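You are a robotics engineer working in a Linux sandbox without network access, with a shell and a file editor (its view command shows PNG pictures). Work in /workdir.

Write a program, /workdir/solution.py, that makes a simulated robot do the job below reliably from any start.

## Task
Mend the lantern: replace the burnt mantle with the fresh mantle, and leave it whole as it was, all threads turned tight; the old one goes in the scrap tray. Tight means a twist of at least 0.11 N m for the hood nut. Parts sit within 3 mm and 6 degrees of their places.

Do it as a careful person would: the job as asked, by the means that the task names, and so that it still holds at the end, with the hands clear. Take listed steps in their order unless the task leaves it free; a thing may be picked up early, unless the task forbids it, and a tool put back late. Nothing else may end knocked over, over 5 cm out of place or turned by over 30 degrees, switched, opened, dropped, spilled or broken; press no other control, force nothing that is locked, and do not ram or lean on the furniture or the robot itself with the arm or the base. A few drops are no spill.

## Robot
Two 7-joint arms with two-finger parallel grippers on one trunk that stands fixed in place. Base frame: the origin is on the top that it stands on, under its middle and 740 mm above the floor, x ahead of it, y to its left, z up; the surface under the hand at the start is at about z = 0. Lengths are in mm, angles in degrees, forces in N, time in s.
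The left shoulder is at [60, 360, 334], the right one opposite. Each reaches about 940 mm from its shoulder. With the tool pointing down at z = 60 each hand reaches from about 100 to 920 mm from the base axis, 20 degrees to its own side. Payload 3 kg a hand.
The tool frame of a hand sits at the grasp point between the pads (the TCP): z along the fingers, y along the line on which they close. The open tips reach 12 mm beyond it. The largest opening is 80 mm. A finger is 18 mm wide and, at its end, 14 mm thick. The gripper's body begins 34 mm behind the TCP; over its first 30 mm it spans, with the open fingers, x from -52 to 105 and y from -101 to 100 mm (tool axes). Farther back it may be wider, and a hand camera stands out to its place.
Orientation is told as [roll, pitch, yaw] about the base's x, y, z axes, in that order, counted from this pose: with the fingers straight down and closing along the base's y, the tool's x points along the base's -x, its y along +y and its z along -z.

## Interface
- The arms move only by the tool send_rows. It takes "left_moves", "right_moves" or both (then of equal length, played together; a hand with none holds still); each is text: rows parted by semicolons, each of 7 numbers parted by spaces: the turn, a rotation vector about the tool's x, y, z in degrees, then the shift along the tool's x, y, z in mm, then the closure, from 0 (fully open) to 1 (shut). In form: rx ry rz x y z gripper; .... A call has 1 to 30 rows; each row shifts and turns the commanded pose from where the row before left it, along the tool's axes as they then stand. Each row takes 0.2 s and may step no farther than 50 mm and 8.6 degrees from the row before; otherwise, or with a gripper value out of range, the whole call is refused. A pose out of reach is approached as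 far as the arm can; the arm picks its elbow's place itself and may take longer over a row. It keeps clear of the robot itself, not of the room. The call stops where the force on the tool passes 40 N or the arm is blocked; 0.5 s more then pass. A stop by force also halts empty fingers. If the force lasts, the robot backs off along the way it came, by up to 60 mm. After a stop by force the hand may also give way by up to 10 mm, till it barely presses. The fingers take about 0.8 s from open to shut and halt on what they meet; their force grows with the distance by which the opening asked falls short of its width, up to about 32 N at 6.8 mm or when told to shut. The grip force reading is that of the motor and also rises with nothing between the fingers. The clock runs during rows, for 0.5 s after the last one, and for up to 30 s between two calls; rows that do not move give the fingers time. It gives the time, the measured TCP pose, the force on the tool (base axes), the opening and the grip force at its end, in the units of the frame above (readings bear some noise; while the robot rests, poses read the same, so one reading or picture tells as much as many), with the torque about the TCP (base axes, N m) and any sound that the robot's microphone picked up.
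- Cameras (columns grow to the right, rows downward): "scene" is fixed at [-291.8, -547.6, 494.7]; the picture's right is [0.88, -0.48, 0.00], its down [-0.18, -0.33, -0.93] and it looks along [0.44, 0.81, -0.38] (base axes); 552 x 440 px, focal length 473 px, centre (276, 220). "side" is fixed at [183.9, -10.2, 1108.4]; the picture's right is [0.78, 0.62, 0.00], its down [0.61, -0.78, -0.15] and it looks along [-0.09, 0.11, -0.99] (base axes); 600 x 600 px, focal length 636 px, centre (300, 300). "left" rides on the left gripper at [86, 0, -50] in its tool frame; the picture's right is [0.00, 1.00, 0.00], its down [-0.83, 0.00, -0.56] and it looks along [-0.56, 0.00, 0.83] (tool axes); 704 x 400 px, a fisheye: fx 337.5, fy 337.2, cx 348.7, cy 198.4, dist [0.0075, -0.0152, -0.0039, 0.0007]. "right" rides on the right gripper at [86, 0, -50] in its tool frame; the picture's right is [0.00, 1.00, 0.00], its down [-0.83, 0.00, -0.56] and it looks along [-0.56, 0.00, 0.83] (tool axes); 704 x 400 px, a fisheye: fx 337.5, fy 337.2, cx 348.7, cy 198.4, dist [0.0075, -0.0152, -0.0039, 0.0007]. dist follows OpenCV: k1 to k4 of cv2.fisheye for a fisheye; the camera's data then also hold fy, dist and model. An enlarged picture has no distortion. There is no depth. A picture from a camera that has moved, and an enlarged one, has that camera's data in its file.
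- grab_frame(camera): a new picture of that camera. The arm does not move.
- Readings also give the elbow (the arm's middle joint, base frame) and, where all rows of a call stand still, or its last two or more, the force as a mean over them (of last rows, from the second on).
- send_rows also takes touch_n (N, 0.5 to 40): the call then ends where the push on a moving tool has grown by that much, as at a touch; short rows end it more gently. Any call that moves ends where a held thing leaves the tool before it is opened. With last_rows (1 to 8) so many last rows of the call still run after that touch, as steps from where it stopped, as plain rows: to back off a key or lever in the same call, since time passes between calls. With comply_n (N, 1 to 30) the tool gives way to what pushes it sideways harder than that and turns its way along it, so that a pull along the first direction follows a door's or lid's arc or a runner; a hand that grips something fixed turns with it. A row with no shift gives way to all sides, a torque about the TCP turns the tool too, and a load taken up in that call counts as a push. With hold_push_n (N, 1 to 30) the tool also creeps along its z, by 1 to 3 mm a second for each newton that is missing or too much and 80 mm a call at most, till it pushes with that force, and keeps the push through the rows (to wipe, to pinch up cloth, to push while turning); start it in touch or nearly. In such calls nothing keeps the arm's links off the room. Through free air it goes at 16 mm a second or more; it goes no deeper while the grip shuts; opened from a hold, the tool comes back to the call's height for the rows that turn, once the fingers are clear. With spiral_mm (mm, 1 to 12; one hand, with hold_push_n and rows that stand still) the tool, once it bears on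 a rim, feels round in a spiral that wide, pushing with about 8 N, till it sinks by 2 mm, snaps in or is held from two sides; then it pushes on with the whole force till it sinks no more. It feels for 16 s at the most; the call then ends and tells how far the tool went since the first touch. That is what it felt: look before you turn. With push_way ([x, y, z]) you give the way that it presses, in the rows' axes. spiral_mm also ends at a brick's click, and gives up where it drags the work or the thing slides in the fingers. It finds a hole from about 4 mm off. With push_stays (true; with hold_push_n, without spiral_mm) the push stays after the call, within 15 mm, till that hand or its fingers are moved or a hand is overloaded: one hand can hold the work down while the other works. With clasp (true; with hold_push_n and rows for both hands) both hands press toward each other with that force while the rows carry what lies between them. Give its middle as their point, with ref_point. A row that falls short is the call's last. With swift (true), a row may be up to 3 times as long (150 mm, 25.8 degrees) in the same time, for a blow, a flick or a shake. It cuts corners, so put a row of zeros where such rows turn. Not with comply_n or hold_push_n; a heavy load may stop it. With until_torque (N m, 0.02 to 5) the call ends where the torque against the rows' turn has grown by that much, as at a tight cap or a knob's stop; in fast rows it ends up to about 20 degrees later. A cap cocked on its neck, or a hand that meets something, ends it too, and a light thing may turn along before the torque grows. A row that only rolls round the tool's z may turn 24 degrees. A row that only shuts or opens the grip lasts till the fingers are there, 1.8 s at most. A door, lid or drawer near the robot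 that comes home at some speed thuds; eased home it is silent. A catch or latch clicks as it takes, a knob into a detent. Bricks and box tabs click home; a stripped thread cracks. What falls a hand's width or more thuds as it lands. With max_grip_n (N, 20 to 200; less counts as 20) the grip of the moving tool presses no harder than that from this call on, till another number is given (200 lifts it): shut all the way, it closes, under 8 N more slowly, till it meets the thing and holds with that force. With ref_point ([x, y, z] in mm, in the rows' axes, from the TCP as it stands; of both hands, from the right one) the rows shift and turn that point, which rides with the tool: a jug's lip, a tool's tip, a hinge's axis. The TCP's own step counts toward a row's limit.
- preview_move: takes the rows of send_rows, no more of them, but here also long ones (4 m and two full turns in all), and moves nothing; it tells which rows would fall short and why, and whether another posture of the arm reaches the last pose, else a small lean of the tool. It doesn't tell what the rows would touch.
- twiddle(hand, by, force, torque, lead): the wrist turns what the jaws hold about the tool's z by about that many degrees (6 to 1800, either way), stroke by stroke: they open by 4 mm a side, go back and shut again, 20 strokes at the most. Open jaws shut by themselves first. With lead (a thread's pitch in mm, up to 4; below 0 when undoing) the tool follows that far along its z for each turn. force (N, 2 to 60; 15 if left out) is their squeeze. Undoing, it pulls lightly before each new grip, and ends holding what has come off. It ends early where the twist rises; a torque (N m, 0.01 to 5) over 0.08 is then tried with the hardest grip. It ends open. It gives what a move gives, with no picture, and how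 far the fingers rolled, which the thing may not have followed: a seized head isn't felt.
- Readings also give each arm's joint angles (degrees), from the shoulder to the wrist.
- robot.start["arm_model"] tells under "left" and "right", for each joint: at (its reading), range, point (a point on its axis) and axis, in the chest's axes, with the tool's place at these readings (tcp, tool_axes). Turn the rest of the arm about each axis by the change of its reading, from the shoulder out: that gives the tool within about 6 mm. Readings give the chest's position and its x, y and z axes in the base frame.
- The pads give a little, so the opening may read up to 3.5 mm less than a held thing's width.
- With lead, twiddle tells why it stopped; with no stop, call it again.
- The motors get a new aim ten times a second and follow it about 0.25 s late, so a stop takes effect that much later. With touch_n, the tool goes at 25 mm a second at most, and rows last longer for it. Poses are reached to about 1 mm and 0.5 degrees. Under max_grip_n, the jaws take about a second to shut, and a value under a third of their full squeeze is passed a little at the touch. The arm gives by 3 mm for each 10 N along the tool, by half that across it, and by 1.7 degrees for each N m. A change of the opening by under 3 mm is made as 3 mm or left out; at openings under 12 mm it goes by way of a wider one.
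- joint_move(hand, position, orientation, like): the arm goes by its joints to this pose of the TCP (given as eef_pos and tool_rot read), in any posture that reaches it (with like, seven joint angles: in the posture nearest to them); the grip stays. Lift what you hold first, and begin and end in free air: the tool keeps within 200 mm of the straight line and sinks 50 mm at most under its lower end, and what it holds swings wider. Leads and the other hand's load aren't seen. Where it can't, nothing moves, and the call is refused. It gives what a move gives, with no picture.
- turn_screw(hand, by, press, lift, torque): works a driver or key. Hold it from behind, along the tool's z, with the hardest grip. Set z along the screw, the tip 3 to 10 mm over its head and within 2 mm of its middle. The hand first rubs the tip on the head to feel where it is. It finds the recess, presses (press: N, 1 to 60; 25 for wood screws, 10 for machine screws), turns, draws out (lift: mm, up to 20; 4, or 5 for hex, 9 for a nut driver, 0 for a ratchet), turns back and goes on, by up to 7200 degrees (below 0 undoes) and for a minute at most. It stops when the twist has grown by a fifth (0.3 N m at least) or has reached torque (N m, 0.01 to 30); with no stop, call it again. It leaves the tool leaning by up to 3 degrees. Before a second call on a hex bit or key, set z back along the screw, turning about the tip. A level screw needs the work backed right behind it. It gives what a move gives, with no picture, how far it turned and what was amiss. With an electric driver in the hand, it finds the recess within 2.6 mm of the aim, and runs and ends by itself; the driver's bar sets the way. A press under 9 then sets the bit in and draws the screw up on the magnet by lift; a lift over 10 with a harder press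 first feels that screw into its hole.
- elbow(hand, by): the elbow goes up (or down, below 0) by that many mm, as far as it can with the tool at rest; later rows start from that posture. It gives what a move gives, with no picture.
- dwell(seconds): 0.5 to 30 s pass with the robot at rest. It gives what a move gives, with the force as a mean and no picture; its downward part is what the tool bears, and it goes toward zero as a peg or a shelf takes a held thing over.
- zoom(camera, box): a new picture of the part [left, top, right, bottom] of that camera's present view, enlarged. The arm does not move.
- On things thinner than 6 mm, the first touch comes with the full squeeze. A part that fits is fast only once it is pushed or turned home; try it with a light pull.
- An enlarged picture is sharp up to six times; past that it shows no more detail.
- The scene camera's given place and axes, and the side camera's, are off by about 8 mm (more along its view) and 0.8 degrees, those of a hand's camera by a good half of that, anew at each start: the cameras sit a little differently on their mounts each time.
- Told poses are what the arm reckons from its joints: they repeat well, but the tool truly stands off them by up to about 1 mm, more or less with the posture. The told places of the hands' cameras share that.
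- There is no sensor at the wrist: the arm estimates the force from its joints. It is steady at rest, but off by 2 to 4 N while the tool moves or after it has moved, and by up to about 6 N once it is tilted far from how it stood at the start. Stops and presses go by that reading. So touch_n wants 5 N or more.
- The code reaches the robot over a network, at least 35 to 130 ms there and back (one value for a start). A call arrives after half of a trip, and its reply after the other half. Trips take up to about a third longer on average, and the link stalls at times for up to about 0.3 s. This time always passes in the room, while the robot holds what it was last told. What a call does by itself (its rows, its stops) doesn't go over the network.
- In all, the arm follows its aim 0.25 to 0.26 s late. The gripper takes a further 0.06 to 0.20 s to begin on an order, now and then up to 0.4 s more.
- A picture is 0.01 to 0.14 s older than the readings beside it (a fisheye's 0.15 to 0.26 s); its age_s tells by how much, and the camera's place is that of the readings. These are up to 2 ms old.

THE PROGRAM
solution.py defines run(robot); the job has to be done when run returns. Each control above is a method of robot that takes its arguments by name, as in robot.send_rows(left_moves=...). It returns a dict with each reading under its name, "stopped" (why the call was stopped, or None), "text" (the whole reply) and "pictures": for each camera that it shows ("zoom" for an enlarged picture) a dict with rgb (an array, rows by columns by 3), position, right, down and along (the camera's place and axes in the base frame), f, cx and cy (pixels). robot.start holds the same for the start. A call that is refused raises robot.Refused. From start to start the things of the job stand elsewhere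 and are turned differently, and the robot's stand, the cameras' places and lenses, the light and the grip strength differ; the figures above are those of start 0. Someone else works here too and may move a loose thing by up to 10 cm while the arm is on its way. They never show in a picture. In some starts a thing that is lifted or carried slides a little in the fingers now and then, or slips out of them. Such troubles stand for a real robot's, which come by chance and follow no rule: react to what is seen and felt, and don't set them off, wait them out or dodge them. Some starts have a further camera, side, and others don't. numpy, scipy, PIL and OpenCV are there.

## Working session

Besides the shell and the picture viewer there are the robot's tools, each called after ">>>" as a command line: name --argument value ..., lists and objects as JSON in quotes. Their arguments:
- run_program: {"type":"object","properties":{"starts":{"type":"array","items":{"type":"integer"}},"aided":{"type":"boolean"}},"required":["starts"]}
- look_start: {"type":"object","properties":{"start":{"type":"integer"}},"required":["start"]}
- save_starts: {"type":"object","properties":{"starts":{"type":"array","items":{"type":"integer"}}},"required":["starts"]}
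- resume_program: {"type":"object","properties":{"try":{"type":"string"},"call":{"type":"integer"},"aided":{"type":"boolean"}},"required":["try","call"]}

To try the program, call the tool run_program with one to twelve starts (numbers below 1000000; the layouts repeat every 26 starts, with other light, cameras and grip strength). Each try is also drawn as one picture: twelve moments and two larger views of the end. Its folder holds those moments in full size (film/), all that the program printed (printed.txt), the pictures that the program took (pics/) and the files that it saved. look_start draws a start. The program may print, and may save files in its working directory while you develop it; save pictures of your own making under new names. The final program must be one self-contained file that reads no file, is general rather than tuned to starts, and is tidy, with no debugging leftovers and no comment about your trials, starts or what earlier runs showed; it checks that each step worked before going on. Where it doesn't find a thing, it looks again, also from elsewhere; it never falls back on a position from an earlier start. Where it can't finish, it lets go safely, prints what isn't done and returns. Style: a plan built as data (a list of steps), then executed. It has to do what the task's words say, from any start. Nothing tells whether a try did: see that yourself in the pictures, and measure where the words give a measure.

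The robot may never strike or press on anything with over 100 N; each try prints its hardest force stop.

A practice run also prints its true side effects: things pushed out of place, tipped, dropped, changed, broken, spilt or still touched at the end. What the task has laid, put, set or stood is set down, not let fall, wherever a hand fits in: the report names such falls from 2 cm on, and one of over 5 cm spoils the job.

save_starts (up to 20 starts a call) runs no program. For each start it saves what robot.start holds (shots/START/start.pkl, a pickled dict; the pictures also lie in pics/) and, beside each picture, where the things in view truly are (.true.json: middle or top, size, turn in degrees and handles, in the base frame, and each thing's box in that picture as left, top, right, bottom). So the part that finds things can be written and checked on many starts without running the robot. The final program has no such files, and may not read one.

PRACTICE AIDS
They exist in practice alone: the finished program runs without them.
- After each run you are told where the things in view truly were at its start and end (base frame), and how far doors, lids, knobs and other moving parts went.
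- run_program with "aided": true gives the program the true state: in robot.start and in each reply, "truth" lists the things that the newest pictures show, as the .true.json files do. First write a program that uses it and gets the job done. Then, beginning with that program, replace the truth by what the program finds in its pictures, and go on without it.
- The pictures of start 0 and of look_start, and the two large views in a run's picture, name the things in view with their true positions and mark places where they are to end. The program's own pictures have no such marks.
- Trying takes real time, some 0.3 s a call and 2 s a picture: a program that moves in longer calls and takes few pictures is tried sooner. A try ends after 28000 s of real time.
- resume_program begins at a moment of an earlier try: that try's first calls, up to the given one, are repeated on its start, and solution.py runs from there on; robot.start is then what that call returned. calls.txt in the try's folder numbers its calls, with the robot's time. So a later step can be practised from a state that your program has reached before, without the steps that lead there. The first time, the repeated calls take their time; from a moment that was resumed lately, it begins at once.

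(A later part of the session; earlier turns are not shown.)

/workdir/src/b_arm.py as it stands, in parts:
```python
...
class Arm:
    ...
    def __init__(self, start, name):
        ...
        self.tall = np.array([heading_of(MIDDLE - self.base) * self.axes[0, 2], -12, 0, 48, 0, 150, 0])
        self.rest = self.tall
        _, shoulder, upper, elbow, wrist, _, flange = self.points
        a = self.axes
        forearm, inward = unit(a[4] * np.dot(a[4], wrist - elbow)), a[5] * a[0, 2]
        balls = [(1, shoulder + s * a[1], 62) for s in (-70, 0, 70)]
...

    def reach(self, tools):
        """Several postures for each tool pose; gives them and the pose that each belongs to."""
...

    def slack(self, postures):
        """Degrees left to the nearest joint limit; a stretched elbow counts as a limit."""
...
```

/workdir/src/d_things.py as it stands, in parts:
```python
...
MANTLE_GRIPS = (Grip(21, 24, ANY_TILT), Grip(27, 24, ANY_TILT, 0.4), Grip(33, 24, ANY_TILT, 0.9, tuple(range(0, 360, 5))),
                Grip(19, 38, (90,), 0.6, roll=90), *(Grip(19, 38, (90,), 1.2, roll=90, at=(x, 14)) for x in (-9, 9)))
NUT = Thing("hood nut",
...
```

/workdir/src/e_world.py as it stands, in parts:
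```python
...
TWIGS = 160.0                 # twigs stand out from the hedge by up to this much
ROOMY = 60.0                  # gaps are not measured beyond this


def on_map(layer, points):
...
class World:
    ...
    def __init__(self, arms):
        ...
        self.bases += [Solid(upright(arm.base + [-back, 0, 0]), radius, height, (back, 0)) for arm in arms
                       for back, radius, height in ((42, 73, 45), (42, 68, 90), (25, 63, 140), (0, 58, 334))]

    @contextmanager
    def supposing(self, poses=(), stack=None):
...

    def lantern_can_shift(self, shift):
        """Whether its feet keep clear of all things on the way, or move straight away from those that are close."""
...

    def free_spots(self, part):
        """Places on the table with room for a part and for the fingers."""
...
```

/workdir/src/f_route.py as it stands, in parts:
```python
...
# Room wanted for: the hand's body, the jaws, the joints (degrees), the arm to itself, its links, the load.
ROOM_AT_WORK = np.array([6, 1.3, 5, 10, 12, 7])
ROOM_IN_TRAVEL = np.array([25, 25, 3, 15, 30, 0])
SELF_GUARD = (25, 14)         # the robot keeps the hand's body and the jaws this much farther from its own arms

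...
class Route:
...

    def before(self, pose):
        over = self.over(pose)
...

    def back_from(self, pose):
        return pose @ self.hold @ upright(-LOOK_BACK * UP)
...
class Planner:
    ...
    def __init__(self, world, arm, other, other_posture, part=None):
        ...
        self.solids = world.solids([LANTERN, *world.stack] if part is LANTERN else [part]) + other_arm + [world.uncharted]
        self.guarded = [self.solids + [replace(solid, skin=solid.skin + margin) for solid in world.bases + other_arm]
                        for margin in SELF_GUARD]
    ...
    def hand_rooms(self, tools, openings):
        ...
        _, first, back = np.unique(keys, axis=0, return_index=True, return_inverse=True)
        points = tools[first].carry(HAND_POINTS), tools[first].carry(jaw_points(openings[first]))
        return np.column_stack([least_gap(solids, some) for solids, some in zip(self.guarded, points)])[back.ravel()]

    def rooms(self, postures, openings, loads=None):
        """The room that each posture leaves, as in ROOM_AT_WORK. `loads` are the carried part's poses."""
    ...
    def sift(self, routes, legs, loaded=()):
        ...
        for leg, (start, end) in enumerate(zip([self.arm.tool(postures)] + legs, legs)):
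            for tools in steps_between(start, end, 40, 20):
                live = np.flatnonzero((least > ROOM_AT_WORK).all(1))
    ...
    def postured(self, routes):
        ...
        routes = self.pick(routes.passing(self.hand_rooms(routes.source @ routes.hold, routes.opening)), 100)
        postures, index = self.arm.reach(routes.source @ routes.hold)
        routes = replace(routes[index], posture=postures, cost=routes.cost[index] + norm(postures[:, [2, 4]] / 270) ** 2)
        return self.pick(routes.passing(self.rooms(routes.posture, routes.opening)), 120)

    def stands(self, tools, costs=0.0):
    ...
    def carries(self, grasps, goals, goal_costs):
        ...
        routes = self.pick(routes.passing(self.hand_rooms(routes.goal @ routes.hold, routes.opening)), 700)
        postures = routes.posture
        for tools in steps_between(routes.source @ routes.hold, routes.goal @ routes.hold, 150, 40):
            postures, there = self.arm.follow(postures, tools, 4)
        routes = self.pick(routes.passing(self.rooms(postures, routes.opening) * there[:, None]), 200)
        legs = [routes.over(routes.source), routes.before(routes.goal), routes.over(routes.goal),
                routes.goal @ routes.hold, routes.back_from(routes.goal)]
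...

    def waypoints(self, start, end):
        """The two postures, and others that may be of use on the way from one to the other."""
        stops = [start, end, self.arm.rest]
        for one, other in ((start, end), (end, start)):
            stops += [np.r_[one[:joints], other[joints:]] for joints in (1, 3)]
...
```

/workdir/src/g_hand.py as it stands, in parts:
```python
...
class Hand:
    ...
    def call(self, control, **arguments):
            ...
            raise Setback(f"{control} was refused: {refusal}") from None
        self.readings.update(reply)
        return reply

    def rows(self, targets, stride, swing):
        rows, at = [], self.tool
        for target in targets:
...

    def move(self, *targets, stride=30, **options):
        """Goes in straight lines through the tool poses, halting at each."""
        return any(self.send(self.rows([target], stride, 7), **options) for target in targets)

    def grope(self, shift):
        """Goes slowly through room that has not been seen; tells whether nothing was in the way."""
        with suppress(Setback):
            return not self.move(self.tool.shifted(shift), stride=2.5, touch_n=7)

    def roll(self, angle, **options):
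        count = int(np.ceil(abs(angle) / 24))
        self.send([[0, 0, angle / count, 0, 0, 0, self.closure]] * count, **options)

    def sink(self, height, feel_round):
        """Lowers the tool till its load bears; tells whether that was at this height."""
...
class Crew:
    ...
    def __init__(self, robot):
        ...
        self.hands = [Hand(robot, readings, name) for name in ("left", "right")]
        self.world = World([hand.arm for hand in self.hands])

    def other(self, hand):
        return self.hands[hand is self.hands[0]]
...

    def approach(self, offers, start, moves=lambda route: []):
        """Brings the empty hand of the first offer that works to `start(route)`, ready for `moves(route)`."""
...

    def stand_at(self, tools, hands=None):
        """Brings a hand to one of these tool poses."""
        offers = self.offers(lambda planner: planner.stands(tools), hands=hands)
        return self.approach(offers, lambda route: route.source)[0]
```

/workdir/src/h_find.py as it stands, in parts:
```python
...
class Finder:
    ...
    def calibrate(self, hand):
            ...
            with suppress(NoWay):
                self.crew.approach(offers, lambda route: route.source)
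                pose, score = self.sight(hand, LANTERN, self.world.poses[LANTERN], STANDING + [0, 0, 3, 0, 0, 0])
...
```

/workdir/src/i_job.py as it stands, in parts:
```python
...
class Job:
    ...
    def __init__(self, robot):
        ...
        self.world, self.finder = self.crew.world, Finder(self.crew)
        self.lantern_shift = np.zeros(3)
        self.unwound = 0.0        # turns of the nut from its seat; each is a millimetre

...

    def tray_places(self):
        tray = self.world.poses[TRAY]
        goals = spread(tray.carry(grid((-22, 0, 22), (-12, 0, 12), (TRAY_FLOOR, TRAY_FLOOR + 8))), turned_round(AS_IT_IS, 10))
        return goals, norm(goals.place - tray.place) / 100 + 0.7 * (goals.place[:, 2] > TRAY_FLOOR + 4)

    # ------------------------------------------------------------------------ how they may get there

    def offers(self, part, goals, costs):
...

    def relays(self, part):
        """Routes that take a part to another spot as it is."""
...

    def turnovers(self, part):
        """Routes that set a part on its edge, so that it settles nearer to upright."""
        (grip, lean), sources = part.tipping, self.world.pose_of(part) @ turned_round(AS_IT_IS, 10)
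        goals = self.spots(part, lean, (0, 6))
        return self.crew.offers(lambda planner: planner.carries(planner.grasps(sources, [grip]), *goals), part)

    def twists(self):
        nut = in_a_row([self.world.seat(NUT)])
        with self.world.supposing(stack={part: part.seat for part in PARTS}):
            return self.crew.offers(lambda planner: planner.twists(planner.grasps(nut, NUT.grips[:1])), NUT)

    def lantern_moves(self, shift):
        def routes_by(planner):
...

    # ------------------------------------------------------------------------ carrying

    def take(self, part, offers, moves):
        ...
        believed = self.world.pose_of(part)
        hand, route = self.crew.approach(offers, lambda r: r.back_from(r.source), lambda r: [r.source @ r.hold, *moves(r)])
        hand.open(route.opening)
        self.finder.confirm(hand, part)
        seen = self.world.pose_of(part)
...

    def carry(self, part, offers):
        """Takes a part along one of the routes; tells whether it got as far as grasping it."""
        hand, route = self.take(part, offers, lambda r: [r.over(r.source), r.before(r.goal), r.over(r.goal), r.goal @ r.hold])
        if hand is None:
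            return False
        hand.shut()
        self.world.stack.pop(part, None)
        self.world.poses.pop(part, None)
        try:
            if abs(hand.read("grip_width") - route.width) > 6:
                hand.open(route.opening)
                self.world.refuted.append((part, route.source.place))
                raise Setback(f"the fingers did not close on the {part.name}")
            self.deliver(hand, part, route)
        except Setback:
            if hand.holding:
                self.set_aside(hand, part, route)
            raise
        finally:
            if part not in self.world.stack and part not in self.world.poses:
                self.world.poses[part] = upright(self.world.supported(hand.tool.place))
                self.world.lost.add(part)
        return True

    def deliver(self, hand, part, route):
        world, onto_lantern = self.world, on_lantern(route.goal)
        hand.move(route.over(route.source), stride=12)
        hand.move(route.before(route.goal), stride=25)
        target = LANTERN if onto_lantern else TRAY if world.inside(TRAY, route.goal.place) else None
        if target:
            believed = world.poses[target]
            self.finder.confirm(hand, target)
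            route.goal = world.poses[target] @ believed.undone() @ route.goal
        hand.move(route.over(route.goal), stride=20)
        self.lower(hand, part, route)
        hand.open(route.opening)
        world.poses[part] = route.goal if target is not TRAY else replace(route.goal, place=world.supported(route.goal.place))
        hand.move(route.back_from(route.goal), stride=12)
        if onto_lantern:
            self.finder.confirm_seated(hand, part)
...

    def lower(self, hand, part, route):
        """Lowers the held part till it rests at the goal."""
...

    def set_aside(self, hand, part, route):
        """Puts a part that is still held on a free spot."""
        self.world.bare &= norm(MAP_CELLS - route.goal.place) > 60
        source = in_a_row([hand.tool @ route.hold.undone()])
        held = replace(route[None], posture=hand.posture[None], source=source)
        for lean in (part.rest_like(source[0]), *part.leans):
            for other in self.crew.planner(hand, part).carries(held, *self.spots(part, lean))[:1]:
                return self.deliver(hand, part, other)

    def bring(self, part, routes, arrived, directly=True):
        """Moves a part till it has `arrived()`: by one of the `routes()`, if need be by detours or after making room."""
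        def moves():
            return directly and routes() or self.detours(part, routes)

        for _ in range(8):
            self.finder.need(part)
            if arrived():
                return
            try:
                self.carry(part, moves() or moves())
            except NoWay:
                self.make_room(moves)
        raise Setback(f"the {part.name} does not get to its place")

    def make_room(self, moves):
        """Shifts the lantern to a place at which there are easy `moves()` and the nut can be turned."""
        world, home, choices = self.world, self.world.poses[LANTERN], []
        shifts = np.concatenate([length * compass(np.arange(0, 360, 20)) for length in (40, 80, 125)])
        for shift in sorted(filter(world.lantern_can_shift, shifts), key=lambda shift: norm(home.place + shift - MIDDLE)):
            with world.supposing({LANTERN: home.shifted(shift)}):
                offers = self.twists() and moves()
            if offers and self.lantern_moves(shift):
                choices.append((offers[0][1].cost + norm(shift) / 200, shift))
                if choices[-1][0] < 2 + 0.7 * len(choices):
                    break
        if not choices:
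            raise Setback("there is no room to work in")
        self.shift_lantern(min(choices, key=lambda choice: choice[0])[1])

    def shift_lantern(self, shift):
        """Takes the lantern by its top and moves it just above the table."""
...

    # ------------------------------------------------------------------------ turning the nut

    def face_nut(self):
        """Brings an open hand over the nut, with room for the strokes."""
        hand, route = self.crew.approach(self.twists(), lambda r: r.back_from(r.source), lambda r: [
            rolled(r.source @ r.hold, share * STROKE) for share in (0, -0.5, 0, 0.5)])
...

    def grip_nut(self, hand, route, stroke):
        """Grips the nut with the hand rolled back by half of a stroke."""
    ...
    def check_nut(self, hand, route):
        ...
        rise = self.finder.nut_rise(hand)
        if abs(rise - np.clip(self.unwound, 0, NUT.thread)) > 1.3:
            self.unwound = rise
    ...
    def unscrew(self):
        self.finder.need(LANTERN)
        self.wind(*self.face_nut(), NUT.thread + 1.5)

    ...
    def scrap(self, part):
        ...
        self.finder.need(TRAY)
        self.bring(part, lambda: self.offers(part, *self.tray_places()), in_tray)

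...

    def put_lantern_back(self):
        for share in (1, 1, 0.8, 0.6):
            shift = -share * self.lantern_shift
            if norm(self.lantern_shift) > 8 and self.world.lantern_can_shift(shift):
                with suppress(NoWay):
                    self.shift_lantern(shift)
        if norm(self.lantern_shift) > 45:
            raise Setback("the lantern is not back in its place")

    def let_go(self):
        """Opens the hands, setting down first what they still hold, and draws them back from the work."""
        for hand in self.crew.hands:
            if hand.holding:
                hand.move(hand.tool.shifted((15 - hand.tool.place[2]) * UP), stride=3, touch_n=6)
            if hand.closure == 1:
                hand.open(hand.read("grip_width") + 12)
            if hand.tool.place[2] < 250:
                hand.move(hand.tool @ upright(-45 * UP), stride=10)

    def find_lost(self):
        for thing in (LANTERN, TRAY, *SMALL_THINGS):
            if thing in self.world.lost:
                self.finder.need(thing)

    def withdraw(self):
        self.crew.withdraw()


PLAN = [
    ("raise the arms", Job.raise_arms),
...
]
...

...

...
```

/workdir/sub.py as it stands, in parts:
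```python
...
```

View /workdir/runs/036_start12/film/11_869s.png

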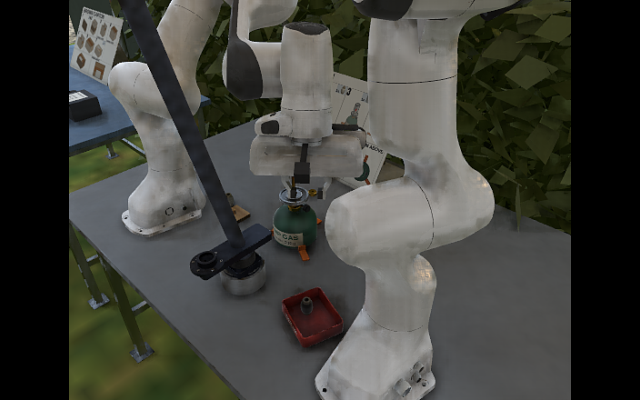

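```bash
cd /workdir && cat > t40.py <<'E'
from why import *
import glob
rows=[]
for d in sorted(glob.glob('runs/036_start*')):
    F=pickle.load(open(d+'/fits.pkl','rb'))['fits']; out=[]
    for a,b in zip(F,F[1:]):
        if b['thing']=='hood nut' and np.allclose(b['freedom'],THREADED) and 'hood nut' in b['truth']:
            t=np.array(b['truth']['hood nut']['centre'],float)-7*UP; e=b['pose'][0]-t; l=a['pose'][0]-t*[1,1,0]
            ray=unit(t-b['camera'][0]); lev=unit(ray*[1,1,0]); k=-ray[2]/norm(ray[:2])
            rel=(e-l)[2]+k*((e-l)@lev); rows.append((e[2],e[2]-l[2],rel,l[2],l@lev,e@lev)); out.append('%.1f/%.1f'%(e[2],rel))
    print(d[9:],' '.join(out))
R=np.array(rows); print(R.mean(0).round(2),R.std(0).round(2),np.abs(R).max(0).round(2))
E
OMP_NUM_THREADS=1 python3 t40.py
```

```text
start0 
start11 0.2/-0.3 -0.9/-1.5 -0.5/-1.2 -0.2/-0.2
start12 -0.1/-0.3 -0.2/0.1 -0.3/-0.0 -0.1/0.3
start16 0.3/1.0 -0.3/-0.6 0.2/0.0 0.2/0.3 -0.1/1.3 0.2/1.5 0.2/1.9 1.3/2.5
start18 0.6/0.6 -0.6/-0.3 0.1/0.3 -0.4/0.4 0.5/2.3 0.3/1.3 0.1/1.1 1.3/1.9 0.9/2.1 0.6/1.8 0.7/1.6
start19 0.5/-0.1 -0.8/-0.8 -0.3/0.4 -0.2/-0.2 -0.5/-0.9 -0.1/-0.8 -0.3/-0.1 -0.6/-1.8
start2 0.3/0.0 -0.7/0.1 -0.2/-0.4 -0.6/-0.4 -0.2/0.8 0.2/1.0 0.6/1.7 1.4/1.0 1.3/1.4 0.8/1.5 0.6/0.9 0.5/1.0 1.3/1.3 1.1/1.1
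start22 0.0/-0.1 -0.5/-0.1 0.1/-0.2 -0.2/-0.2
start23 0.2/0.0 -0.9/-1.7 0.2/0.7 -0.8/-0.9 0.2/-0.6 0.5/-0.3 0.5/0.2 0.3/-0.2
start4 0.4/-0.1 -0.0/-1.3 0.5/-0.4 0.2/-1.3
start7 1.2/-1.1 0.3/-0.1 0.7/-0.7 0.8/0.3 0.5/0.6 0.7/0.3 0.8/0.5 0.2/-0.9
start9 -0.6/-0.4 -0.7/0.2 0.0/1.1 -0.5/0.4 0.6/0.3 0.6/0.9 0.3/0.5 0.4/-0.1
[ 0.17 -0.05  0.25  0.22  0.25  0.44] [0.55 0.53 0.94 0.35 1.05 0.89] [1.35 1.5  2.47 1.34 2.72 2.72]
```

```bash
cd /workdir && cp -r src src_bak036 && cat > e.py <<'E'
from sub import *
# ---- arm
sub('b_arm.py','''        self.rest = self.tall
''','''        self.rest = self.tall
        self.trail = [self.zero]      # the postures that it has lately been in
        self.shunned = []             # postures from which a route has failed
''')
# ---- world
sub('e_world.py','''                       for back, radius, height in ((42, 73, 45), (42, 68, 90), (25, 63, 140), (0, 58, 334))]
''','''                       for back, radius, height in ((42, 73, 45), (42, 68, 90), (25, 63, 140), (0, 58, 334))]
        self.columns = [Solid(upright(arm.base + 62 * UP), 0, 272, skin=70) for arm in arms]    # as the robot guards them
''')
between('e_world.py','    def lantern_can_shift','    def free_spots','''    def lantern_room(self, places):
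        return np.minimum(self.footprint_gaps(places, [LANTERN, *self.stack]), self.uncharted.gaps(places))

    def lantern_can_go(self, start, end):
        """Whether its feet keep clear of all things on the way, or move straight away from those that are close."""
        track = np.linspace(start, end, 12)
        room = self.lantern_room(track)
        return (room > np.minimum(LANTERN_ROOM, room[0] - 1 + 0.85 * norm(track - start))).all()

''')
sub('e_world.py','''ROOMY = 60.0                  # gaps are not measured beyond this
''','''ROOMY = 60.0                  # gaps are not measured beyond this
LANTERN_ROOM = 102.0          # its feet need this much room round its middle
''')
# ---- route
sub('f_route.py','np.array([6, 1.3, 5, 10, 12, 7])','np.array([6, 1.3, 5, 10, 12, 12])')
sub('f_route.py','SELF_GUARD = (25, 14)','SELF_GUARD = (25, 35)')
between('f_route.py','    def before(self','    def back_from','''    def transit(self):
        """The tool's halts from the lift to where it looks at the goal. It leaves and nears the lantern on the level."""
        first, last = self.over(self.source), self.over(self.goal)
        away = first.shifted(LOOK_BACK * unit((last.place - first.place) * [1, 1, 0]))
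        short = last.shifted(-LOOK_BACK * compass(facing(last.frame)))
        return [first] + [away] * bool(on_lantern(self.source).any()) + [short if on_lantern(self.goal).any() else last]

    def stops(self):
        return self.transit() + [self.over(self.goal), self.goal @ self.hold]

''')
sub('f_route.py','for solid in world.bases + other_arm]','for solid in world.columns + other_arm]')
sub('f_route.py','steps_between(start, end, 40, 20)','steps_between(start, end, 25 if leg in loaded else 40, 20)')
sub('f_route.py','''        routes = replace(routes[index], posture=postures, cost=routes.cost[index] + norm(postures[:, [2, 4]] / 270) ** 2)
        return self.pick(routes.passing(self.rooms(routes.posture, routes.opening)), 120)
''','''        failures = (np.abs(postures[:, None] - np.reshape(self.arm.shunned, (-1, 7))).max(2) < 15).sum(1)
        costs = routes.cost[index] + norm(postures[:, [2, 4]] / 270) ** 2 + failures
        routes = replace(routes[index], posture=postures, cost=costs)[failures < 3]
        return self.pick(routes.passing(self.rooms(routes.posture, routes.opening)), 120)
''')
between('f_route.py','        legs = [routes.over(routes.source), routes.before','    def waypoints','''        legs = routes.stops()
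        return self.sift(routes, legs + [routes.back_from(routes.goal)], range(1, len(legs) - 1)).cheapest_first()

''')
sub('f_route.py','''        stops = [start, end, self.arm.rest]
''','''        trail = np.array(self.arm.trail + [start])
        halfway = self.arm.tool(trail[:-1]).towards(self.arm.tool(trail[1:]), 0.5)
        stops = [start, end, self.arm.rest, *trail[:-1], *self.arm.follow((trail[:-1] + trail[1:]) / 2, halfway)[0]]
''')
# ---- hand
sub('g_hand.py','''        self.readings.update(reply)
        return reply
''','''        self.readings.update(reply)
        if np.abs(self.posture - self.arm.trail[-1])[:6].max() > 5:
            self.arm.trail = self.arm.trail[-11:] + [self.posture]
        return reply
''')
between('g_hand.py','    def move(self','    def grope','''    def move(self, *targets, stride=30, **options):
        """Goes in straight lines through the tool poses, halting at each. If it is stopped, it goes back to the last halt."""
        for target in targets:
            start, holding = self.tool, self.holding
            try:
                if self.send(self.rows([target], stride, 7), **options):
                    return True
            except Setback:
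                if self.holding == holding:
                    self.send(self.rows([start], 10, 4))
                raise
        return False

''')
sub('g_hand.py','''        with suppress(Setback):
            return not self.move(self.tool.shifted(shift), stride=2.5, touch_n=7)''','''        with suppress(Setback):
            return not self.send(self.rows([self.tool.shifted(shift)], 2.5, 7), touch_n=7)''')
sub('g_hand.py','def sink(self, height, feel_round):','def sink(self, height, feel_round=False):')
sub('g_hand.py','''        self.world = World([hand.arm for hand in self.hands])
''','''        self.world = World([hand.arm for hand in self.hands])
        self.engaged = None       # the hand and the route that were last taken up
''')
between('g_hand.py','    def approach(self','    def stand_at','''    def approach(self, offers, moves=lambda route: []):
        """Brings the empty hand of the first offer that works to the first of `moves(route)`, ready for the others."""
        for hand, route in offers:
            self.retire(self.other(hand))
            start, *others = moves(route) or [route.source]
            posture = route.posture[None]
            for tool in steps_between(hand.arm.tool(posture), in_a_row([start]), 20, 10):
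                posture, _ = hand.arm.follow(posture, tool)
            self.engaged = hand, route
            if self.travel(hand, posture[0]):
                if others:
                    hand.open(route.opening)
                if not others or hand.can_move(*others):
                    return hand, route
                self.shun()
        raise NoWay("neither arm finds a clear way")

    def shun(self):
        """Makes routes like the last one less welcome."""
        if self.engaged:
            hand, route = self.engaged
            hand.arm.shunned.append(route.posture)
        self.engaged = None

''')
sub('g_hand.py','self.approach(offers, lambda route: route.source)[0]','self.approach(offers)[0]')
sub('h_find.py','self.crew.approach(offers, lambda route: route.source)','self.crew.approach(offers)')
# ---- job
sub('i_job.py','''        self.lantern_shift = np.zeros(3)
''','''        self.load = None          # the hand, the part and the route, while a part is carried
        self.stands = []          # where the lantern stood before each shift, and the room that it had there
''')
between('i_job.py','    def turnovers(self','    def twists','''    def turnovers(self, part):
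        """Routes that set a part on its edge, so that it settles nearer to upright."""
        (grip, lean), sources = part.tipping, self.world.pose_of(part) @ turned_round(AS_IT_IS, 10)
        goals = self.spots(part, lean, (0, 6))
        return self.crew.offers(lambda planner: planner.carries(planner.grasps(sources, [grip]), *goals), part)

    def rightings(self, part):
        """Routes that bring a fallen part nearer to standing upright."""
        lean = part.rest_like(self.world.pose_of(part))
        return lean and (lean < 180 and self.offers(part, *self.spots(part)) or lean > 90 and self.turnovers(part)) or []

''')
between('i_job.py','    def lantern_moves','    # ------------------------------------------------------------------------ carrying','''    def lantern_moves(self, place):
        def routes_by(planner):
            routes = planner.grasps(in_a_row([self.world.poses[LANTERN]]), LANTERN.grips + LANTERN.table_grips)
            routes = replace(routes, goal=routes.source.shifted(place - self.world.poses[LANTERN].place))
            return planner.sift(routes, [routes.goal @ routes.hold, routes.back_from(routes.goal)]).cheapest_first()

        return self.crew.offers(routes_by, LANTERN)

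    def detours(self, part, routes):
        """Routes that bring a part nearer to having some of the `routes()`."""
        if rightings := self.rightings(part):
            return rightings
        for hand, route in self.relays(part)[:4]:
            with self.world.supposing({part: route.goal}):
                if routes() or self.rightings(part):
                    return [(hand, route)]
        return []

''')
sub('i_job.py','''        hand, route = self.crew.approach(offers, lambda r: r.back_from(r.source), lambda r: [r.source @ r.hold, *moves(r)])
        hand.open(route.opening)
''','''        hand, route = self.crew.approach(offers, lambda r: [r.back_from(r.source), r.source @ r.hold, *moves(r)])
''')
between('i_job.py','    def carry(self','    def lower(self','''    def carry(self, part, offers):
        """Takes a part along one of the routes."""
        hand, route = self.take(part, offers, Route.stops)
        if hand is None:
            return
        hand.shut()
        self.load = hand, part, route
        self.world.stack.pop(part, None)
        self.world.poses.pop(part, None)
        if abs(hand.read("grip_width") - route.width) > 6:
            hand.open(route.opening)
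            self.world.refuted.append((part, route.source.place))
            raise Setback(f"the fingers did not close on the {part.name}")
        self.deliver(hand, part, route)

    def deliver(self, hand, part, route):
        world, onto_lantern = self.world, on_lantern(route.goal)
        lifted, *halts = route.transit()
        hand.move(lifted, stride=12)
        hand.move(*halts, stride=25)
        target = LANTERN if onto_lantern else TRAY if world.inside(TRAY, route.goal.place) else None
        if target:
            believed = world.poses[target]
            self.finder.confirm(hand, target)
            route.goal = world.poses[target] @ believed.undone() @ route.goal
            hand.move(route.over(route.goal), stride=20)
        self.lower(hand, part, route)
        hand.open(route.opening)
        self.load = None
        world.poses[part] = route.goal if target is not TRAY else replace(route.goal, place=world.supported(route.goal.place))
        hand.move(route.back_from(route.goal), stride=12)
        if onto_lantern:
            self.finder.confirm_seated(hand, part)
        elif abs(lean_of(route.goal) - part.rest_like(route.goal)) > 3:
            world.lost.add(part)
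        else:
            self.finder.confirm(hand, part)

''')
between('i_job.py','    def set_aside','    # ------------------------------------------------------------------------ turning the nut','''    def set_aside(self, hand, part, route):
        """Lowers a part that is still held, by touch alone, onto a free spot or the table end of its route."""
        self.world.bare &= norm(MAP_CELLS - route.goal.place) > 60
        held = replace(route, posture=hand.posture, source=hand.tool @ route.hold.undone(),
                       goal=route.goal if on_lantern(route.source) else route.source)
        for lean in (part.rest_like(held.source), *part.leans):
            ways = self.crew.planner(hand, part).carries(held[None], *self.spots(part, lean))
            if len(ways.cost):
                held = ways[0]
                break
        hand.move(*held.transit(), stride=15)
        hand.sink((held.goal @ held.hold).place[2])

    def bring(self, part, routes, arrived, directly=True):
        """Moves a part till it has `arrived()`: by one of the `routes()`, if need be by detours or after making room."""
        def moves():
            return directly and (routes() or routes()) or self.detours(part, routes)

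        for _ in range(8):
            self.finder.need(part)
            if arrived():
                return
            try:
                self.carry(part, moves() or moves())
            except NoWay:
                self.make_room(moves)
        raise Setback(f"the {part.name} does not get to its place")

    def make_room(self, moves):
        """Shifts the lantern to a place at which there are easy `moves()` and the nut can be turned."""
        world, here, choices = self.world, self.world.poses[LANTERN].place, []
        places = here + np.concatenate([length * compass(np.arange(0, 360, 20)) for length in (40, 80, 125)])
        for place in filter(lambda place: world.lantern_can_go(here, place), places[np.argsort(norm(places - MIDDLE))]):
            with world.supposing({LANTERN: upright(place)}):
                offers = self.twists() and moves()
            if offers and self.lantern_moves(place):
                choices.append((offers[0][1].cost + norm(place - here) / 200, place))
                if choices[-1][0] < 2.5 + 0.7 * len(choices):
                    break
        if not choices:
            raise Setback("there is no room to work in")
        self.stands.append((here, world.lantern_room(here)))
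        self.shift_lantern(min(choices, key=lambda choice: choice[0])[1])

    def shift_lantern(self, place):
        """Takes the lantern by its top and moves it just above the table."""
        world = self.world
        hand, route = self.take(LANTERN, self.lantern_moves(place), lambda r: [r.goal @ r.hold])
        if hand is None:
            return
        grasp = hand.tool
        hand.shut(200)
        try:
            hand.move(grasp.shifted(11 * UP), stride=3)
            hand.move(hand.tool.shifted((place - route.source.place) * [1, 1, 0]), stride=6)
        finally:
            world.poses[LANTERN] = world.poses[LANTERN].shifted((hand.tool.place - grasp.place) * [1, 1, 0])
            if hand.holding:
                hand.sink(grasp.place[2])
            hand.open(route.opening)
        hand.move(route.back_from(world.poses[LANTERN]), stride=12)
        self.finder.confirm(hand, LANTERN)

''')
between('i_job.py','        hand, route = self.crew.approach(self.twists()','    def grip_nut','''        return self.crew.approach(self.twists(), lambda r: [r.back_from(r.source)] + [
            rolled(r.source @ r.hold, share * STROKE) for share in (0, -0.5, 0, 0.5)])

''')
sub('i_job.py','NUT.thread)) > 1.3','NUT.thread)) > 1.9')
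sub('i_job.py','NUT.thread + 1.5','NUT.thread + 2.3')
between('i_job.py','    def put_lantern_back','    def withdraw','''    def put_lantern_back(self):
        """Takes the lantern straight back to where it first stood, or else by way of its later stands."""
        world = self.world
        for _ in range(6):
            here = world.poses[LANTERN].place
            if not self.stands or norm(here - self.stands[0][0]) < 8:
                return
            places = [place + short * unit(here - place) for place, room in self.stands for short in (0, 20, 35)
                      if world.lantern_room(place) > min(LANTERN_ROOM, room - 6) and norm(here - place) > short + 8]
            places = (place for place in places if world.lantern_can_go(place, here) and self.lantern_moves(place))
            if (place := next(places, None)) is None:
                break
            self.shift_lantern(place)
        if norm(world.poses[LANTERN].place - self.stands[0][0]) > 45:
            raise Setback("the lantern is not back in its place")

    def recover(self):
        """After a setback: sets down what is still held, frees the hands and looks for what is lost."""
        self.crew.shun()
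        if self.load and self.load[0].holding:
            self.set_aside(*self.load)
        self.let_go()
        for thing in (LANTERN, TRAY, *SMALL_THINGS):
            if thing in self.world.lost:
                self.finder.need(thing)

    def let_go(self):
        """Opens the hands, lowering first what they still hold, and draws them back from the work."""
        if self.load:
            (hand, part, _), self.load = self.load, None
            self.world.poses[part] = upright(self.world.supported(hand.tool.place))
            self.world.lost.add(part)
        for hand in self.crew.hands:
            if hand.holding:
                hand.grope(-hand.tool.place[2] * UP)
            if hand.closure == 1:
                hand.open(hand.read("grip_width") + 12)
            if hand.tool.place[2] < 250:
                hand.grope(-45 * hand.tool.axis)

''')
between('i_job.py','def run(robot)','','''def run(robot):
    job = Job(robot)
    for number, (what, step, *arguments) in enumerate(PLAN):
        print(what)
        if not any((first or attempt(job.recover)) and attempt(step, job, *arguments) for first in [True] + [False] * RETRIES):
            attempt(job.let_go)
            attempt(job.withdraw)
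            print("not done:", "; ".join(entry[0] for entry in PLAN[number:]))
            return
    print("the lantern is mended")
''')
sub('i_job.py','TRIES = 6','RETRIES = 5')
sub('/workdir/z_dev.py','''_f(self.posture, 0) if control == "joint_move" else ""''','''_f(self.posture, 0)''')
sub('/workdir/t33.py','''    def shift(sh):
        of=job.lantern_moves(sh)
        if not of: raise NoWay('x')
        log.append('SHIFT%d,%d'%tuple(sh[:2])); w.poses[LANTERN]=w.poses[LANTERN].shifted(sh); job.lantern_shift+=sh''','''    def shift(pl):
        of=job.lantern_moves(pl)
        if not of: raise NoWay('x')
        log.append('SHIFT%d,%d'%tuple((pl-w.poses[LANTERN].place)[:2])); w.poses[LANTERN]=upright(pl)''')
sub('/workdir/t33.py','''h.name[0],r.cost)+''','''h.name[0],r.cost)+('/o80' if r.opening>79 else '')+''')
E
python3 e.py && ./mk.sh 0 6 && (OMP_NUM_THREADS=1 timeout 550 python3 t33.py 0 0 26 9 > v/a.txt 2>&1 & OMP_NUM_THREADS=1 timeout 550 python3 t33.py 0 12 4 22 > v/b.txt 2>&1; wait; cat v/a.txt v/b.txt)
```

```text
ok
0 FAIL there is no room to work in 115s
0 SHIFT75,-27 fresh:r8.1>80,150 [124s] twl0.6 r0.5 hood :r2.5>410,-90 hood:l2.5>440,90 guard:l2.5>440,-180 globe:r3.0>320,-270 burnt:l3.3>184,-165 fresh:r3.0 globe:r2.0 guard:l1.5 hood:l1.7 hood :r1.6 twl0.6 r0.5 SHIFT-75,27 151s
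9 SHIFT117,42 [4s] twl0.4 r1.7 hood :l2.2>410,-30 hood:l2.1>320,30 guard:l2.4>350,150 globe:r2.6>380,-300 burnt:r2.7>147,1 fresh:r2.7 globe:r1.6 guard:l1.5 hood:l1.4 hood :l1.5 twl0.4 r1.7 SHIFT-117,-42 36s
12 [2s] twl0.7 r0.7 hood :l2.6>350,-60 hood:l2.4>290,-150 guard:l1.9>320,30 globe:r2.5>320,150 burnt:l3.1>410,-120 burnt:l1.9>350,-240 FAIL there is no room to work in 286s
4 SHIFT61,-51 fresh:r2.8>380,330 [37s] twl0.8 r0.5 hood :l3.3>380,150 hood:l3.1>290,-150 guard:l3.7>560,450 globe:l3.6>200,-210 burnt:l5.1>99,-125 fresh:l2.3 globe:l2.6 guard:l1.5 hood:l2.1 hood :l2.0 twl0.8 r0.5 SHIFT-61,51 64s
22 SHIFT117,42 [24s] twl0.5 r0.7 hood :l2.3>410,60 hood:l2.4>380,150 guard:l2.3>380,-210 globe:l2.8>320,240 burnt:r2.9>166,113 fresh:l3.4 globe:l1.6 guard:r1.5 hood:r1.4 hood :l1.6 twl0.5 r0.7 SHIFT-117,-42 58s
```

```bash
cd /workdir && cat > t41.py <<'E'
from t32 import *
def static(job,part,goals,grips,styles=CENTRED,N=1500,show=4):
    w=job.world
    for hand in job.crew.hands:
        P=job.crew.planner(hand,part); keep=[]; P.postured=lambda r:(keep.append(r),1/0)
        try: P.grasps(goals,grips,styles)
        except ZeroDivisionError: pass
        r=keep[0]; r=r[rng.permutation(len(r.cost))[:40000]]; n0=len(r.cost); r=r.passing(P.hand_rooms(r.source@r.hold,r.opening)); n1=len(r.cost); r=r[:N]
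        if not n1: print('  ',hand.name,n0,'no hand room'); continue
        T=r.source@r.hold; q,idx=ik(hand.arm,T,8); R=P.rooms(q,r.opening[idx]); sc=np.minimum((R/ROOM_AT_WORK).min(1),5)
        q2,idx2=hand.arm.reach(T); R2=P.rooms(q2,r.opening[idx2]); ok2=(R2>ROOM_AT_WORK).all(1)
        print('  ',hand.name,n0,'handok',n1,'tried',len(T.place),'ik',len(set(idx)),'ok',len(set(idx[sc>1])),'by reach()',len(set(idx2[ok2])),'cols',(R>ROOM_AT_WORK).sum(0))
        for i in np.argsort(-sc)[:show]:
            j=idx[i]; t=T[j]; print('       %.2f'%sc[i],R[i,:5].round(),'h%.0f t%.0f'%(facing(t.frame)%360,np.degrees(np.arcsin(t.axis@compass(facing(t.frame))))),'o%d'%r.opening[j],t.place.round(),q[i].round(),near(P,q[i])[0][:3])
if __name__=='__main__':
    job=tw(12); w=job.world; w.stack={}; w.poses[BURNT]=upright((350,-240,0)); g,c=job.tray_places(); g=g[::36]
    print('12 tray',w.poses[TRAY].place,w.poses[LANTERN].place); static(job,BURNT,g,BURNT.table_grips)
    job=tw(0); w=job.world; print('0'); static(job,FRESH,in_a_row([w.poses[FRESH]]),FRESH.table_grips,CENTRED+ONE_SIDED)
    w.poses[LANTERN]=w.poses[LANTERN].shifted([118,-43,0]); static(job,FRESH,in_a_row([w.poses[FRESH]]),FRESH.table_grips,CENTRED+ONE_SIDED)
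E
OMP_NUM_THREADS=1 python3 t41.py
```

```text
12 tray [  20. -195.    0.] [140.   0.   0.]
   left 40000 handok 2756 tried 1500 ik 1492 ok 348 by reach() 218 cols [6363 6363 4117 6363  909 6363]
       2.98 [ 18.   4.  31. 153.  42.] h135 t-21 o40 [   0. -211.   49.] [-13. -68. 117. 121.  78.  36.  12.] (18, 'hand', 10)
       2.95 [ 20.   7.  30. 153.  35.] h100 t-7 o31 [  31. -199.   49.] [-17. -69. 111. 121.  87.  56. -35.] (30, 'hand', 0)
       2.89 [ 17.  16.  34. 153.  36.] h135 t-7 o40 [  20. -195.   49.] [-17. -65. 114. 121.  78.  51.   6.] (17, 'hand', 10)
       2.89 [ 17.   9.  19. 154.  39.] h140 t-7 o31 [   8. -191.   43.] [-11. -80. 107. 121.  89.  64.  11.] (17, 'hand', 10)
   right 40000 handok 2823 tried 1500 ik 1068 ok 181 by reach() 183 cols [3032 3032  881 2401 1987 3032]
       2.69 [16. 19. 15. 82. 34.] h340 t56 o31 [   6. -190.   47.] [ 87.  21.  36. 159. -42.  67.   8.] (16, 'hand', 10)
       2.69 [16. 11. 14. 98. 59.] h340 t56 o40 [   6. -190.   39.] [ 33. -50. 123. 160.  32.  58. -50.] (16, 'hand', 10)
       2.69 [ 16.  11.  17. 104.  59.] h340 t56 o40 [   6. -190.   39.] [ 48. -73. 120. 157.  53.  76. -67.] (16, 'hand', 10)
       2.69 [ 16.  13.  17. 106.  59.] h340 t56 o31 [   6. -190.   41.] [-127.   81.  -60.  157.   58.   83.  -71.] (16, 'hand', 10)
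0
   left 8640 handok 24 tried 24 ik 21 ok 0 by reach() 0 cols [98 98 57 83 11 98]
       0.00 [ 7.  3.  0. 51. 44.] h260 t-35 o80 [103. 233.  36.] [ 14. -62. 114. 172.  73.  72. 119.] (9, 'hand', 14)
       -0.61 [ 6.  9. 12. 83. -7.] h105 t56 o80 [ 62. 230.  35.] [-42. -28. 136. 162.  33.  63. -21.] (-7, 'ball19/l5', 16)
       -0.61 [ 6.  9. 12. 83. -7.] h105 t56 o80 [ 62. 230.  35.] [-53. -24. 144. 162.  27.  60. -16.] (-7, 'ball19/l5', 16)
       -0.61 [ 6.  9. 11. 90. -7.] h105 t56 o80 [ 62. 230.  35.] [ 73.  18.   8. 163.   4.  55.   3.] (-7, 'ball19/l5', 16)
   right 8640 handok 24 tried 24 ik 23 ok 3 by reach() 1 cols [79 79 39 79 10 79]
       1.13 [  7.  10.  14. 151.  16.] h275 t-35 o31 [ 82. 237.  36.] [-17. -85. 111. 124. 134.  55. -74.] (7, 'hand', 14)
       1.13 [  7.  10.  19. 152.  20.] h275 t-35 o40 [ 82. 237.  36.] [-19. -80. 113. 124. 132.  51. -77.] (7, 'hand', 14)
       1.09 [  8.  10.  29. 159.  13.] h285 t-35 o80 [ 61. 231.  36.] [  86.   37.    8.  112.  135.    5. -148.] (9, 'hand', 14)
       0.73 [  7.   8.   6. 151.   9.] h270 t-35 o40 [ 82. 237.  36.] [-13. -93. 109. 125. 135.  57. -63.] (9, 'ball16/l4', 2)
   left 8640 handok 44 tried 44 ik 42 ok 5 by reach() 6 cols [147 147  72 105  38 147]
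       1.28 [ 8.  3. 11. 90. 36.] h120 t56 o80 [ 65. 225.  35.] [ 80.  18.  -4. 163.  17.  55.  -2.] (13, 'hand', 24)
       1.28 [ 8.  3. 12. 67. 38.] h120 t56 o80 [ 65. 225.  35.] [  0.  39.  53. 162. -31.  60.  36.] (13, 'hand', 24)
       1.28 [ 8.  3. 11. 91. 31.] h120 t56 o80 [ 65. 225.  35.] [ 88.  18. -11. 163.  20.  56.  -4.] (13, 'hand', 24)
       1.17 [ 7.  5. 11. 91. 24.] h115 t56 o80 [ 63. 227.  35.] [ 90.  18. -11. 163.  17.  56.  -4.] (16, 'hand', 0)
   right 8640 handok 44 tried 44 ik 38 ok 16 by reach() 25 cols [131 131  62 131  49 131]
       1.45 [  9.  11.  23. 152.  21.] h280 t-35 o31 [ 82. 237.  36.] [-22. -76. 114. 124. 131.  52. -85.] (21, 'ball12/l4', 2)
       1.43 [  9.   9.  14. 161.  30.] h280 t-35 o80 [104. 241.  36.] [  50.   47.   28.  108. -141.    1.  105.] (30, 'ball15/l4', 29)
       1.31 [  8.  10.  14. 151.  24.] h285 t-35 o40 [ 83. 237.  36.] [-19. -85. 109. 125. 134.  63. -84.] (24, 'ball16/l4', 2)
       1.30 [  8.  10.  18. 160.  16.] h275 t-35 o31 [ 82. 237.  36.] [  92.   39.   -0.  109.  146.    3. -149.] (16, 'ball11/l4', 2)
```

```bash
cd /workdir && cat > e.py <<'E'
from sub import *
between('b_arm.py','    def reach(self','    def slack','''    def reach(self, tools, random):
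        """Postures for the tool poses, from many first guesses; gives them and the pose that each belongs to."""
        index = np.resize(np.arange(len(tools.place)), min(60 * len(tools.place), 1200))
        postures = random.normal([0, -10, 0, 125, 0, 60, -45], [0, 30, 50, 0, 60, 0, 80], (len(index), 7))
        postures[:, 0] = heading_of(tools.place[index] - self.base) * self.axes[0, 2] - postures[:, 2]
        postures, there = self.follow(np.clip(postures, self.low, self.high), tools[index], 24)
        return postures[there], index[there]

''')
sub('f_route.py','self.arm.reach(routes.source @ routes.hold)','self.arm.reach(routes.source @ routes.hold, self.random)')
between('f_route.py','        postures = routes.posture\n        for tools in steps_between(routes.source','    def waypoints','''        postures, there = self.arm.trace(routes.posture, [routes.goal @ routes.hold], 150)
        return self.sound(self.pick(routes.passing(self.rooms(postures, routes.opening) * there[:, None]), 200))

    def sound(self, routes):
        """The routes that can be run from end to end."""
        legs = routes.stops()
        return self.sift(routes, legs + [routes.back_from(routes.goal)], range(1, len(legs) - 1)).cheapest_first()

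    def turned_about(self, routes):
        """The same routes the other way, from the postures in which they end."""
        postures, _ = self.arm.trace(routes.posture, routes.stops(), 40)
        return self.sound(replace(routes, posture=postures, source=routes.goal, goal=routes.source))

''')
sub('b_arm.py','''    def reach(self''','''    def trace(self, postures, legs, stride):
        """Follows straight lines through the tool poses in turn."""
        for end in legs:
            for tools in steps_between(self.tool(postures), end, stride, 10 + stride / 5):
                postures, there = self.follow(postures, tools, 4)
        return postures, there

    def reach(self''')
sub('g_hand.py','''            posture = route.posture[None]
            for tool in steps_between(hand.arm.tool(posture), in_a_row([start]), 20, 10):
                posture, _ = hand.arm.follow(posture, tool)
''','''            posture, _ = hand.arm.trace(route.posture[None], [in_a_row([start])], 20)
''')
sub('d_things.py','''                Grip(19, 38, (90,), 0.6, roll=90),''','''                Grip(33, 24, (-35, -31, -28), 1.1, tuple(range(0, 360, 5)), at=(-5, 4)),
                Grip(33, 24, (52, 56, 60), 1.1, tuple(range(0, 360, 5)), at=(5, 4)),
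                Grip(19, 38, (90,), 0.6, roll=90),''')
between('i_job.py','    def tray_places','    # -----','''    def tray_places(self):
        """Poses in the tray, or just above its floor; with their costs."""
        tray = self.world.poses[TRAY]
        goals = spread(tray.carry(grid((-22, 0, 22), (-12, 0, 12), (TRAY_FLOOR, TRAY_FLOOR + 8))), turned_round(AS_IT_IS, 10))
        return goals, norm(goals.place - tray.place) / 100 + 0.7 * (goals.place[:, 2] > TRAY_FLOOR + 4)

''')
sub('i_job.py','''    def relays(self, part):''','''    def scrappings(self, part):
        """Routes into the tray. If that is hard to get at, they are sought backwards from there."""
        (goals, costs), source = self.tray_places(), self.world.pose_of(part)
        sources, grips = source @ turned_round(AS_IT_IS, 10), part.grips if on_lantern(source) else part.table_grips
        return self.offers(part, goals, costs) or self.crew.offers(lambda planner: planner.turned_about(
            planner.carries(planner.grasps(goals[::36], grips), sources, np.zeros(36))), part)

    def relays(self, part):''')
sub('i_job.py','lambda: self.offers(part, *self.tray_places()), in_tray','lambda: self.scrappings(part), in_tray')
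sub('/workdir/t41.py','hand.arm.reach(T)','hand.arm.reach(T[:100],rng)')
E
python3 e.py && ./mk.sh 0 6 && (OMP_NUM_THREADS=1 timeout 570 python3 t33.py 1 0 26 52 78 104 > v/a.txt 2>&1 & OMP_NUM_THREADS=1 timeout 570 python3 t33.py 0 12 38 64 4 > v/b.txt 2>&1; wait; cat v/a.txt v/b.txt)
```

```text
ok
0 FAIL there is no room to work in 140s
0 SHIFT125,0 fresh:r9.3>80,150 [162s] 162sbash:  9671 Killed                     OMP_NUM_THREADS=1 timeout 570 python3 t33.py 0 12 38 64 4 > v/b.txt 2>&1
```

```bash
cd /workdir && cat > e.py <<'E'
from sub import *
between('f_route.py','        points = tools[first].carry(HAND_POINTS)','    def rooms(','''        rooms = [np.c_[least_gap(self.guarded[0], tools[some].carry(HAND_POINTS)),
                       least_gap(self.guarded[1], tools[some].carry(jaw_points(openings[some])))]
                 for some in np.array_split(first, len(first) // 500 + 1)]
        return np.concatenate(rooms)[back.ravel()]

''')
sub('i_job.py','planner.grasps(goals[::36], grips)','planner.grasps(goals[self.world.random.choice(len(costs), 4)], grips)')
E
python3 e.py && cat > t42.py <<'E'
from t41 import *
for sh in ((0,0,0),(80,-30,0),(118,-43,0)):
    job=tw(0); w=job.world; w.poses[LANTERN]=w.poses[LANTERN].shifted(sh); print(sh); static(job,FRESH,in_a_row([w.poses[FRESH]]),FRESH.table_grips,CENTRED+ONE_SIDED,show=2)
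    for hand in job.crew.hands:
        P=job.crew.planner(hand,FRESH); VERB[0]=1; g=P.grasps(in_a_row([w.poses[FRESH]]),FRESH.table_grips,CENTRED+ONE_SIDED); r=P.carries(g,*job.spots(FRESH)); VERB[0]=0; print('\n',hand.name,r.cost[:3].round(1))
E
OMP_NUM_THREADS=1 python3 t42.py | sed 's/ok by column//g; s/  */ /g'
```

```text
(0, 0, 0)
 left 10368 handok 65 tried 65 ik 61 ok 0 by reach() 0 cols [244 244 141 199 30 244]
 0.83 [ 6. 5. 4. 63. 42.] h255 t-35 o80 [102. 227. 33.] [ 29. -88. 118. 170. 85. 97. 113.] (7, 'hand', 16)
 0.77 [ 6. 3. 4. 63. 45.] h250 t-35 o80 [100. 225. 33.] [ 33. -90. 119. 170. 86. 98. 111.] (7, 'hand', 16)
 right 10368 handok 65 tried 65 ik 61 ok 10 by reach() 7 cols [213 213 104 213 32 213]
 1.25 [ 7. 18. 30. 153. 24.] h275 t-31 o80 [ 61. 231. 34.] [-23. -69. 118. 122. 122. 42. -78.] (19, 'hand', 14)
 1.07 [ 7. 6. 5. 152. 13.] h255 t-31 o80 [102. 227. 34.] [ 74. 43. 24. 124. 56. -28. -47.] (13, 'ball16/l4', 2)
 10368->65 [94, 1297]; 647->0 [647, 647, 587, 603, 48, 647]; 0->0 [0, 0, 0, 0, 0, 0]; 0->0 [0, 0, 0, 0, 0, 0]; 0->0 [0, 0]; 0->0 [0, 0, 0, 0, 0, 0]; 0->0 [0, 0, 0, 0, 0, 0];
 left []
 10368->65 [94, 1297]; 581->12 [581, 581, 414, 581, 35, 581]; 12->2 [11, 12, 12, 12, 3, 12]; 8->4 [4, 8, 8, 8, 8, 8]; 11440->6342 [6346, 10806]; 700->418 [494, 494, 449, 494, 462, 494]; 200->0 [0, 200, 197, 200, 136, 200];
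 right []
(80, -30, 0)
 left 10368 handok 134 tried 134 ik 126 ok 15 by reach() 11 cols [399 399 172 244 111 399]
 1.36 [ 8. 5. 13. 77. 27.] h105 t56 o80 [105. 239. 31.] [ 15. 30. 44. 161. -32. 62. 23.] (22, 'hand', 23)
 1.36 [ 8. 5. 13. 81. 27.] h105 t56 o80 [105. 239. 31.] [ 19. 28. 41. 161. -29. 60. 21.] (22, 'hand', 23)
 right 10368 handok 134 tried 134 ik 116 ok 48 by reach() 53 cols [426 426 232 426 134 426]
 1.45 [ 9. 12. 24. 160. 18.] h280 t-35 o40 [ 82. 237. 36.] [ 85. 38. 7. 110. 140. 3. -151.] (18, 'ball17/l4', 37)
 1.41 [ 9. 9. 34. 159. 17.] h280 t-35 o80 [104. 241. 36.] [ 87. 38. 3. 111. 130. 6. -140.] (17, 'ball17/l4', 37)
 10368->134 [180, 1297]; 499->121 [499, 499, 415, 428, 190, 499]; 120->0 [11, 120, 120, 120, 78, 120]; 0->0 [0, 0, 0, 0, 0, 0]; 0->0 [0, 0]; 0->0 [0, 0, 0, 0, 0, 0]; 0->0 [0, 0, 0, 0, 0, 0];
 left []
 10368->134 [180, 1297]; 693->111 [693, 693, 563, 693, 157, 693]; 111->54 [80, 111, 111, 111, 73, 111]; 216->99 [119, 188, 198, 204, 204, 204]; 12000->4449 [4450, 11830]; 700->513 [589, 589, 549, 588, 553, 589]; 200->2 [6, 200, 197, 200, 161, 199];
 right [7.3 7.8]
(118, -43, 0)
 left 10368 handok 134 tried 134 ik 121 ok 16 by reach() 13 cols [381 381 171 258 123 381]
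 1.36 [ 8. 6. 12. 93. 18.] h120 t56 o80 [ 66. 223. 31.] [-70. -23. 152. 162. 29. 59. -12.] (11, 'hand', 24)
 1.36 [ 8. 6. 9. 61. 18.] h120 t56 o80 [ 66. 223. 31.] [ 155. -75. -120. 157. -60. 89. 60.] (11, 'hand', 24)
 right 10368 handok 134 tried 134 ik 120 ok 61 by reach() 61 cols [462 462 280 462 155 462]
 1.45 [ 9. 12. 25. 159. 33.] h280 t-35 o40 [ 82. 237. 36.] [ 44. 49. 35. 112. -133. 7. 94.] (33, 'ball15/l4', 29)
 1.44 [ 9. 11. 12. 161. 22.] h280 t-35 o80 [ 61. 233. 36.] [ 85. 39. 8. 109. 152. 2. -162.] (22, 'ball17/l4', 37)
 10368->134 [180, 1297]; 499->121 [499, 499, 415, 428, 190, 499]; 120->0 [1, 120, 120, 120, 112, 120]; 0->0 [0, 0, 0, 0, 0, 0]; 0->0 [0, 0]; 0->0 [0, 0, 0, 0, 0, 0]; 0->0 [0, 0, 0, 0, 0, 0];
 left []
 10368->134 [180, 1297]; 693->141 [693, 693, 563, 693, 191, 693]; 120->76 [89, 120, 120, 120, 107, 120]; 304->147 [157, 279, 282, 287, 287, 287]; 12000->4773 [4773, 11810]; 700->16 [32, 32, 18, 32, 26, 32]; 16->0 [4, 16, 16, 16, 12, 16];
 right []
```

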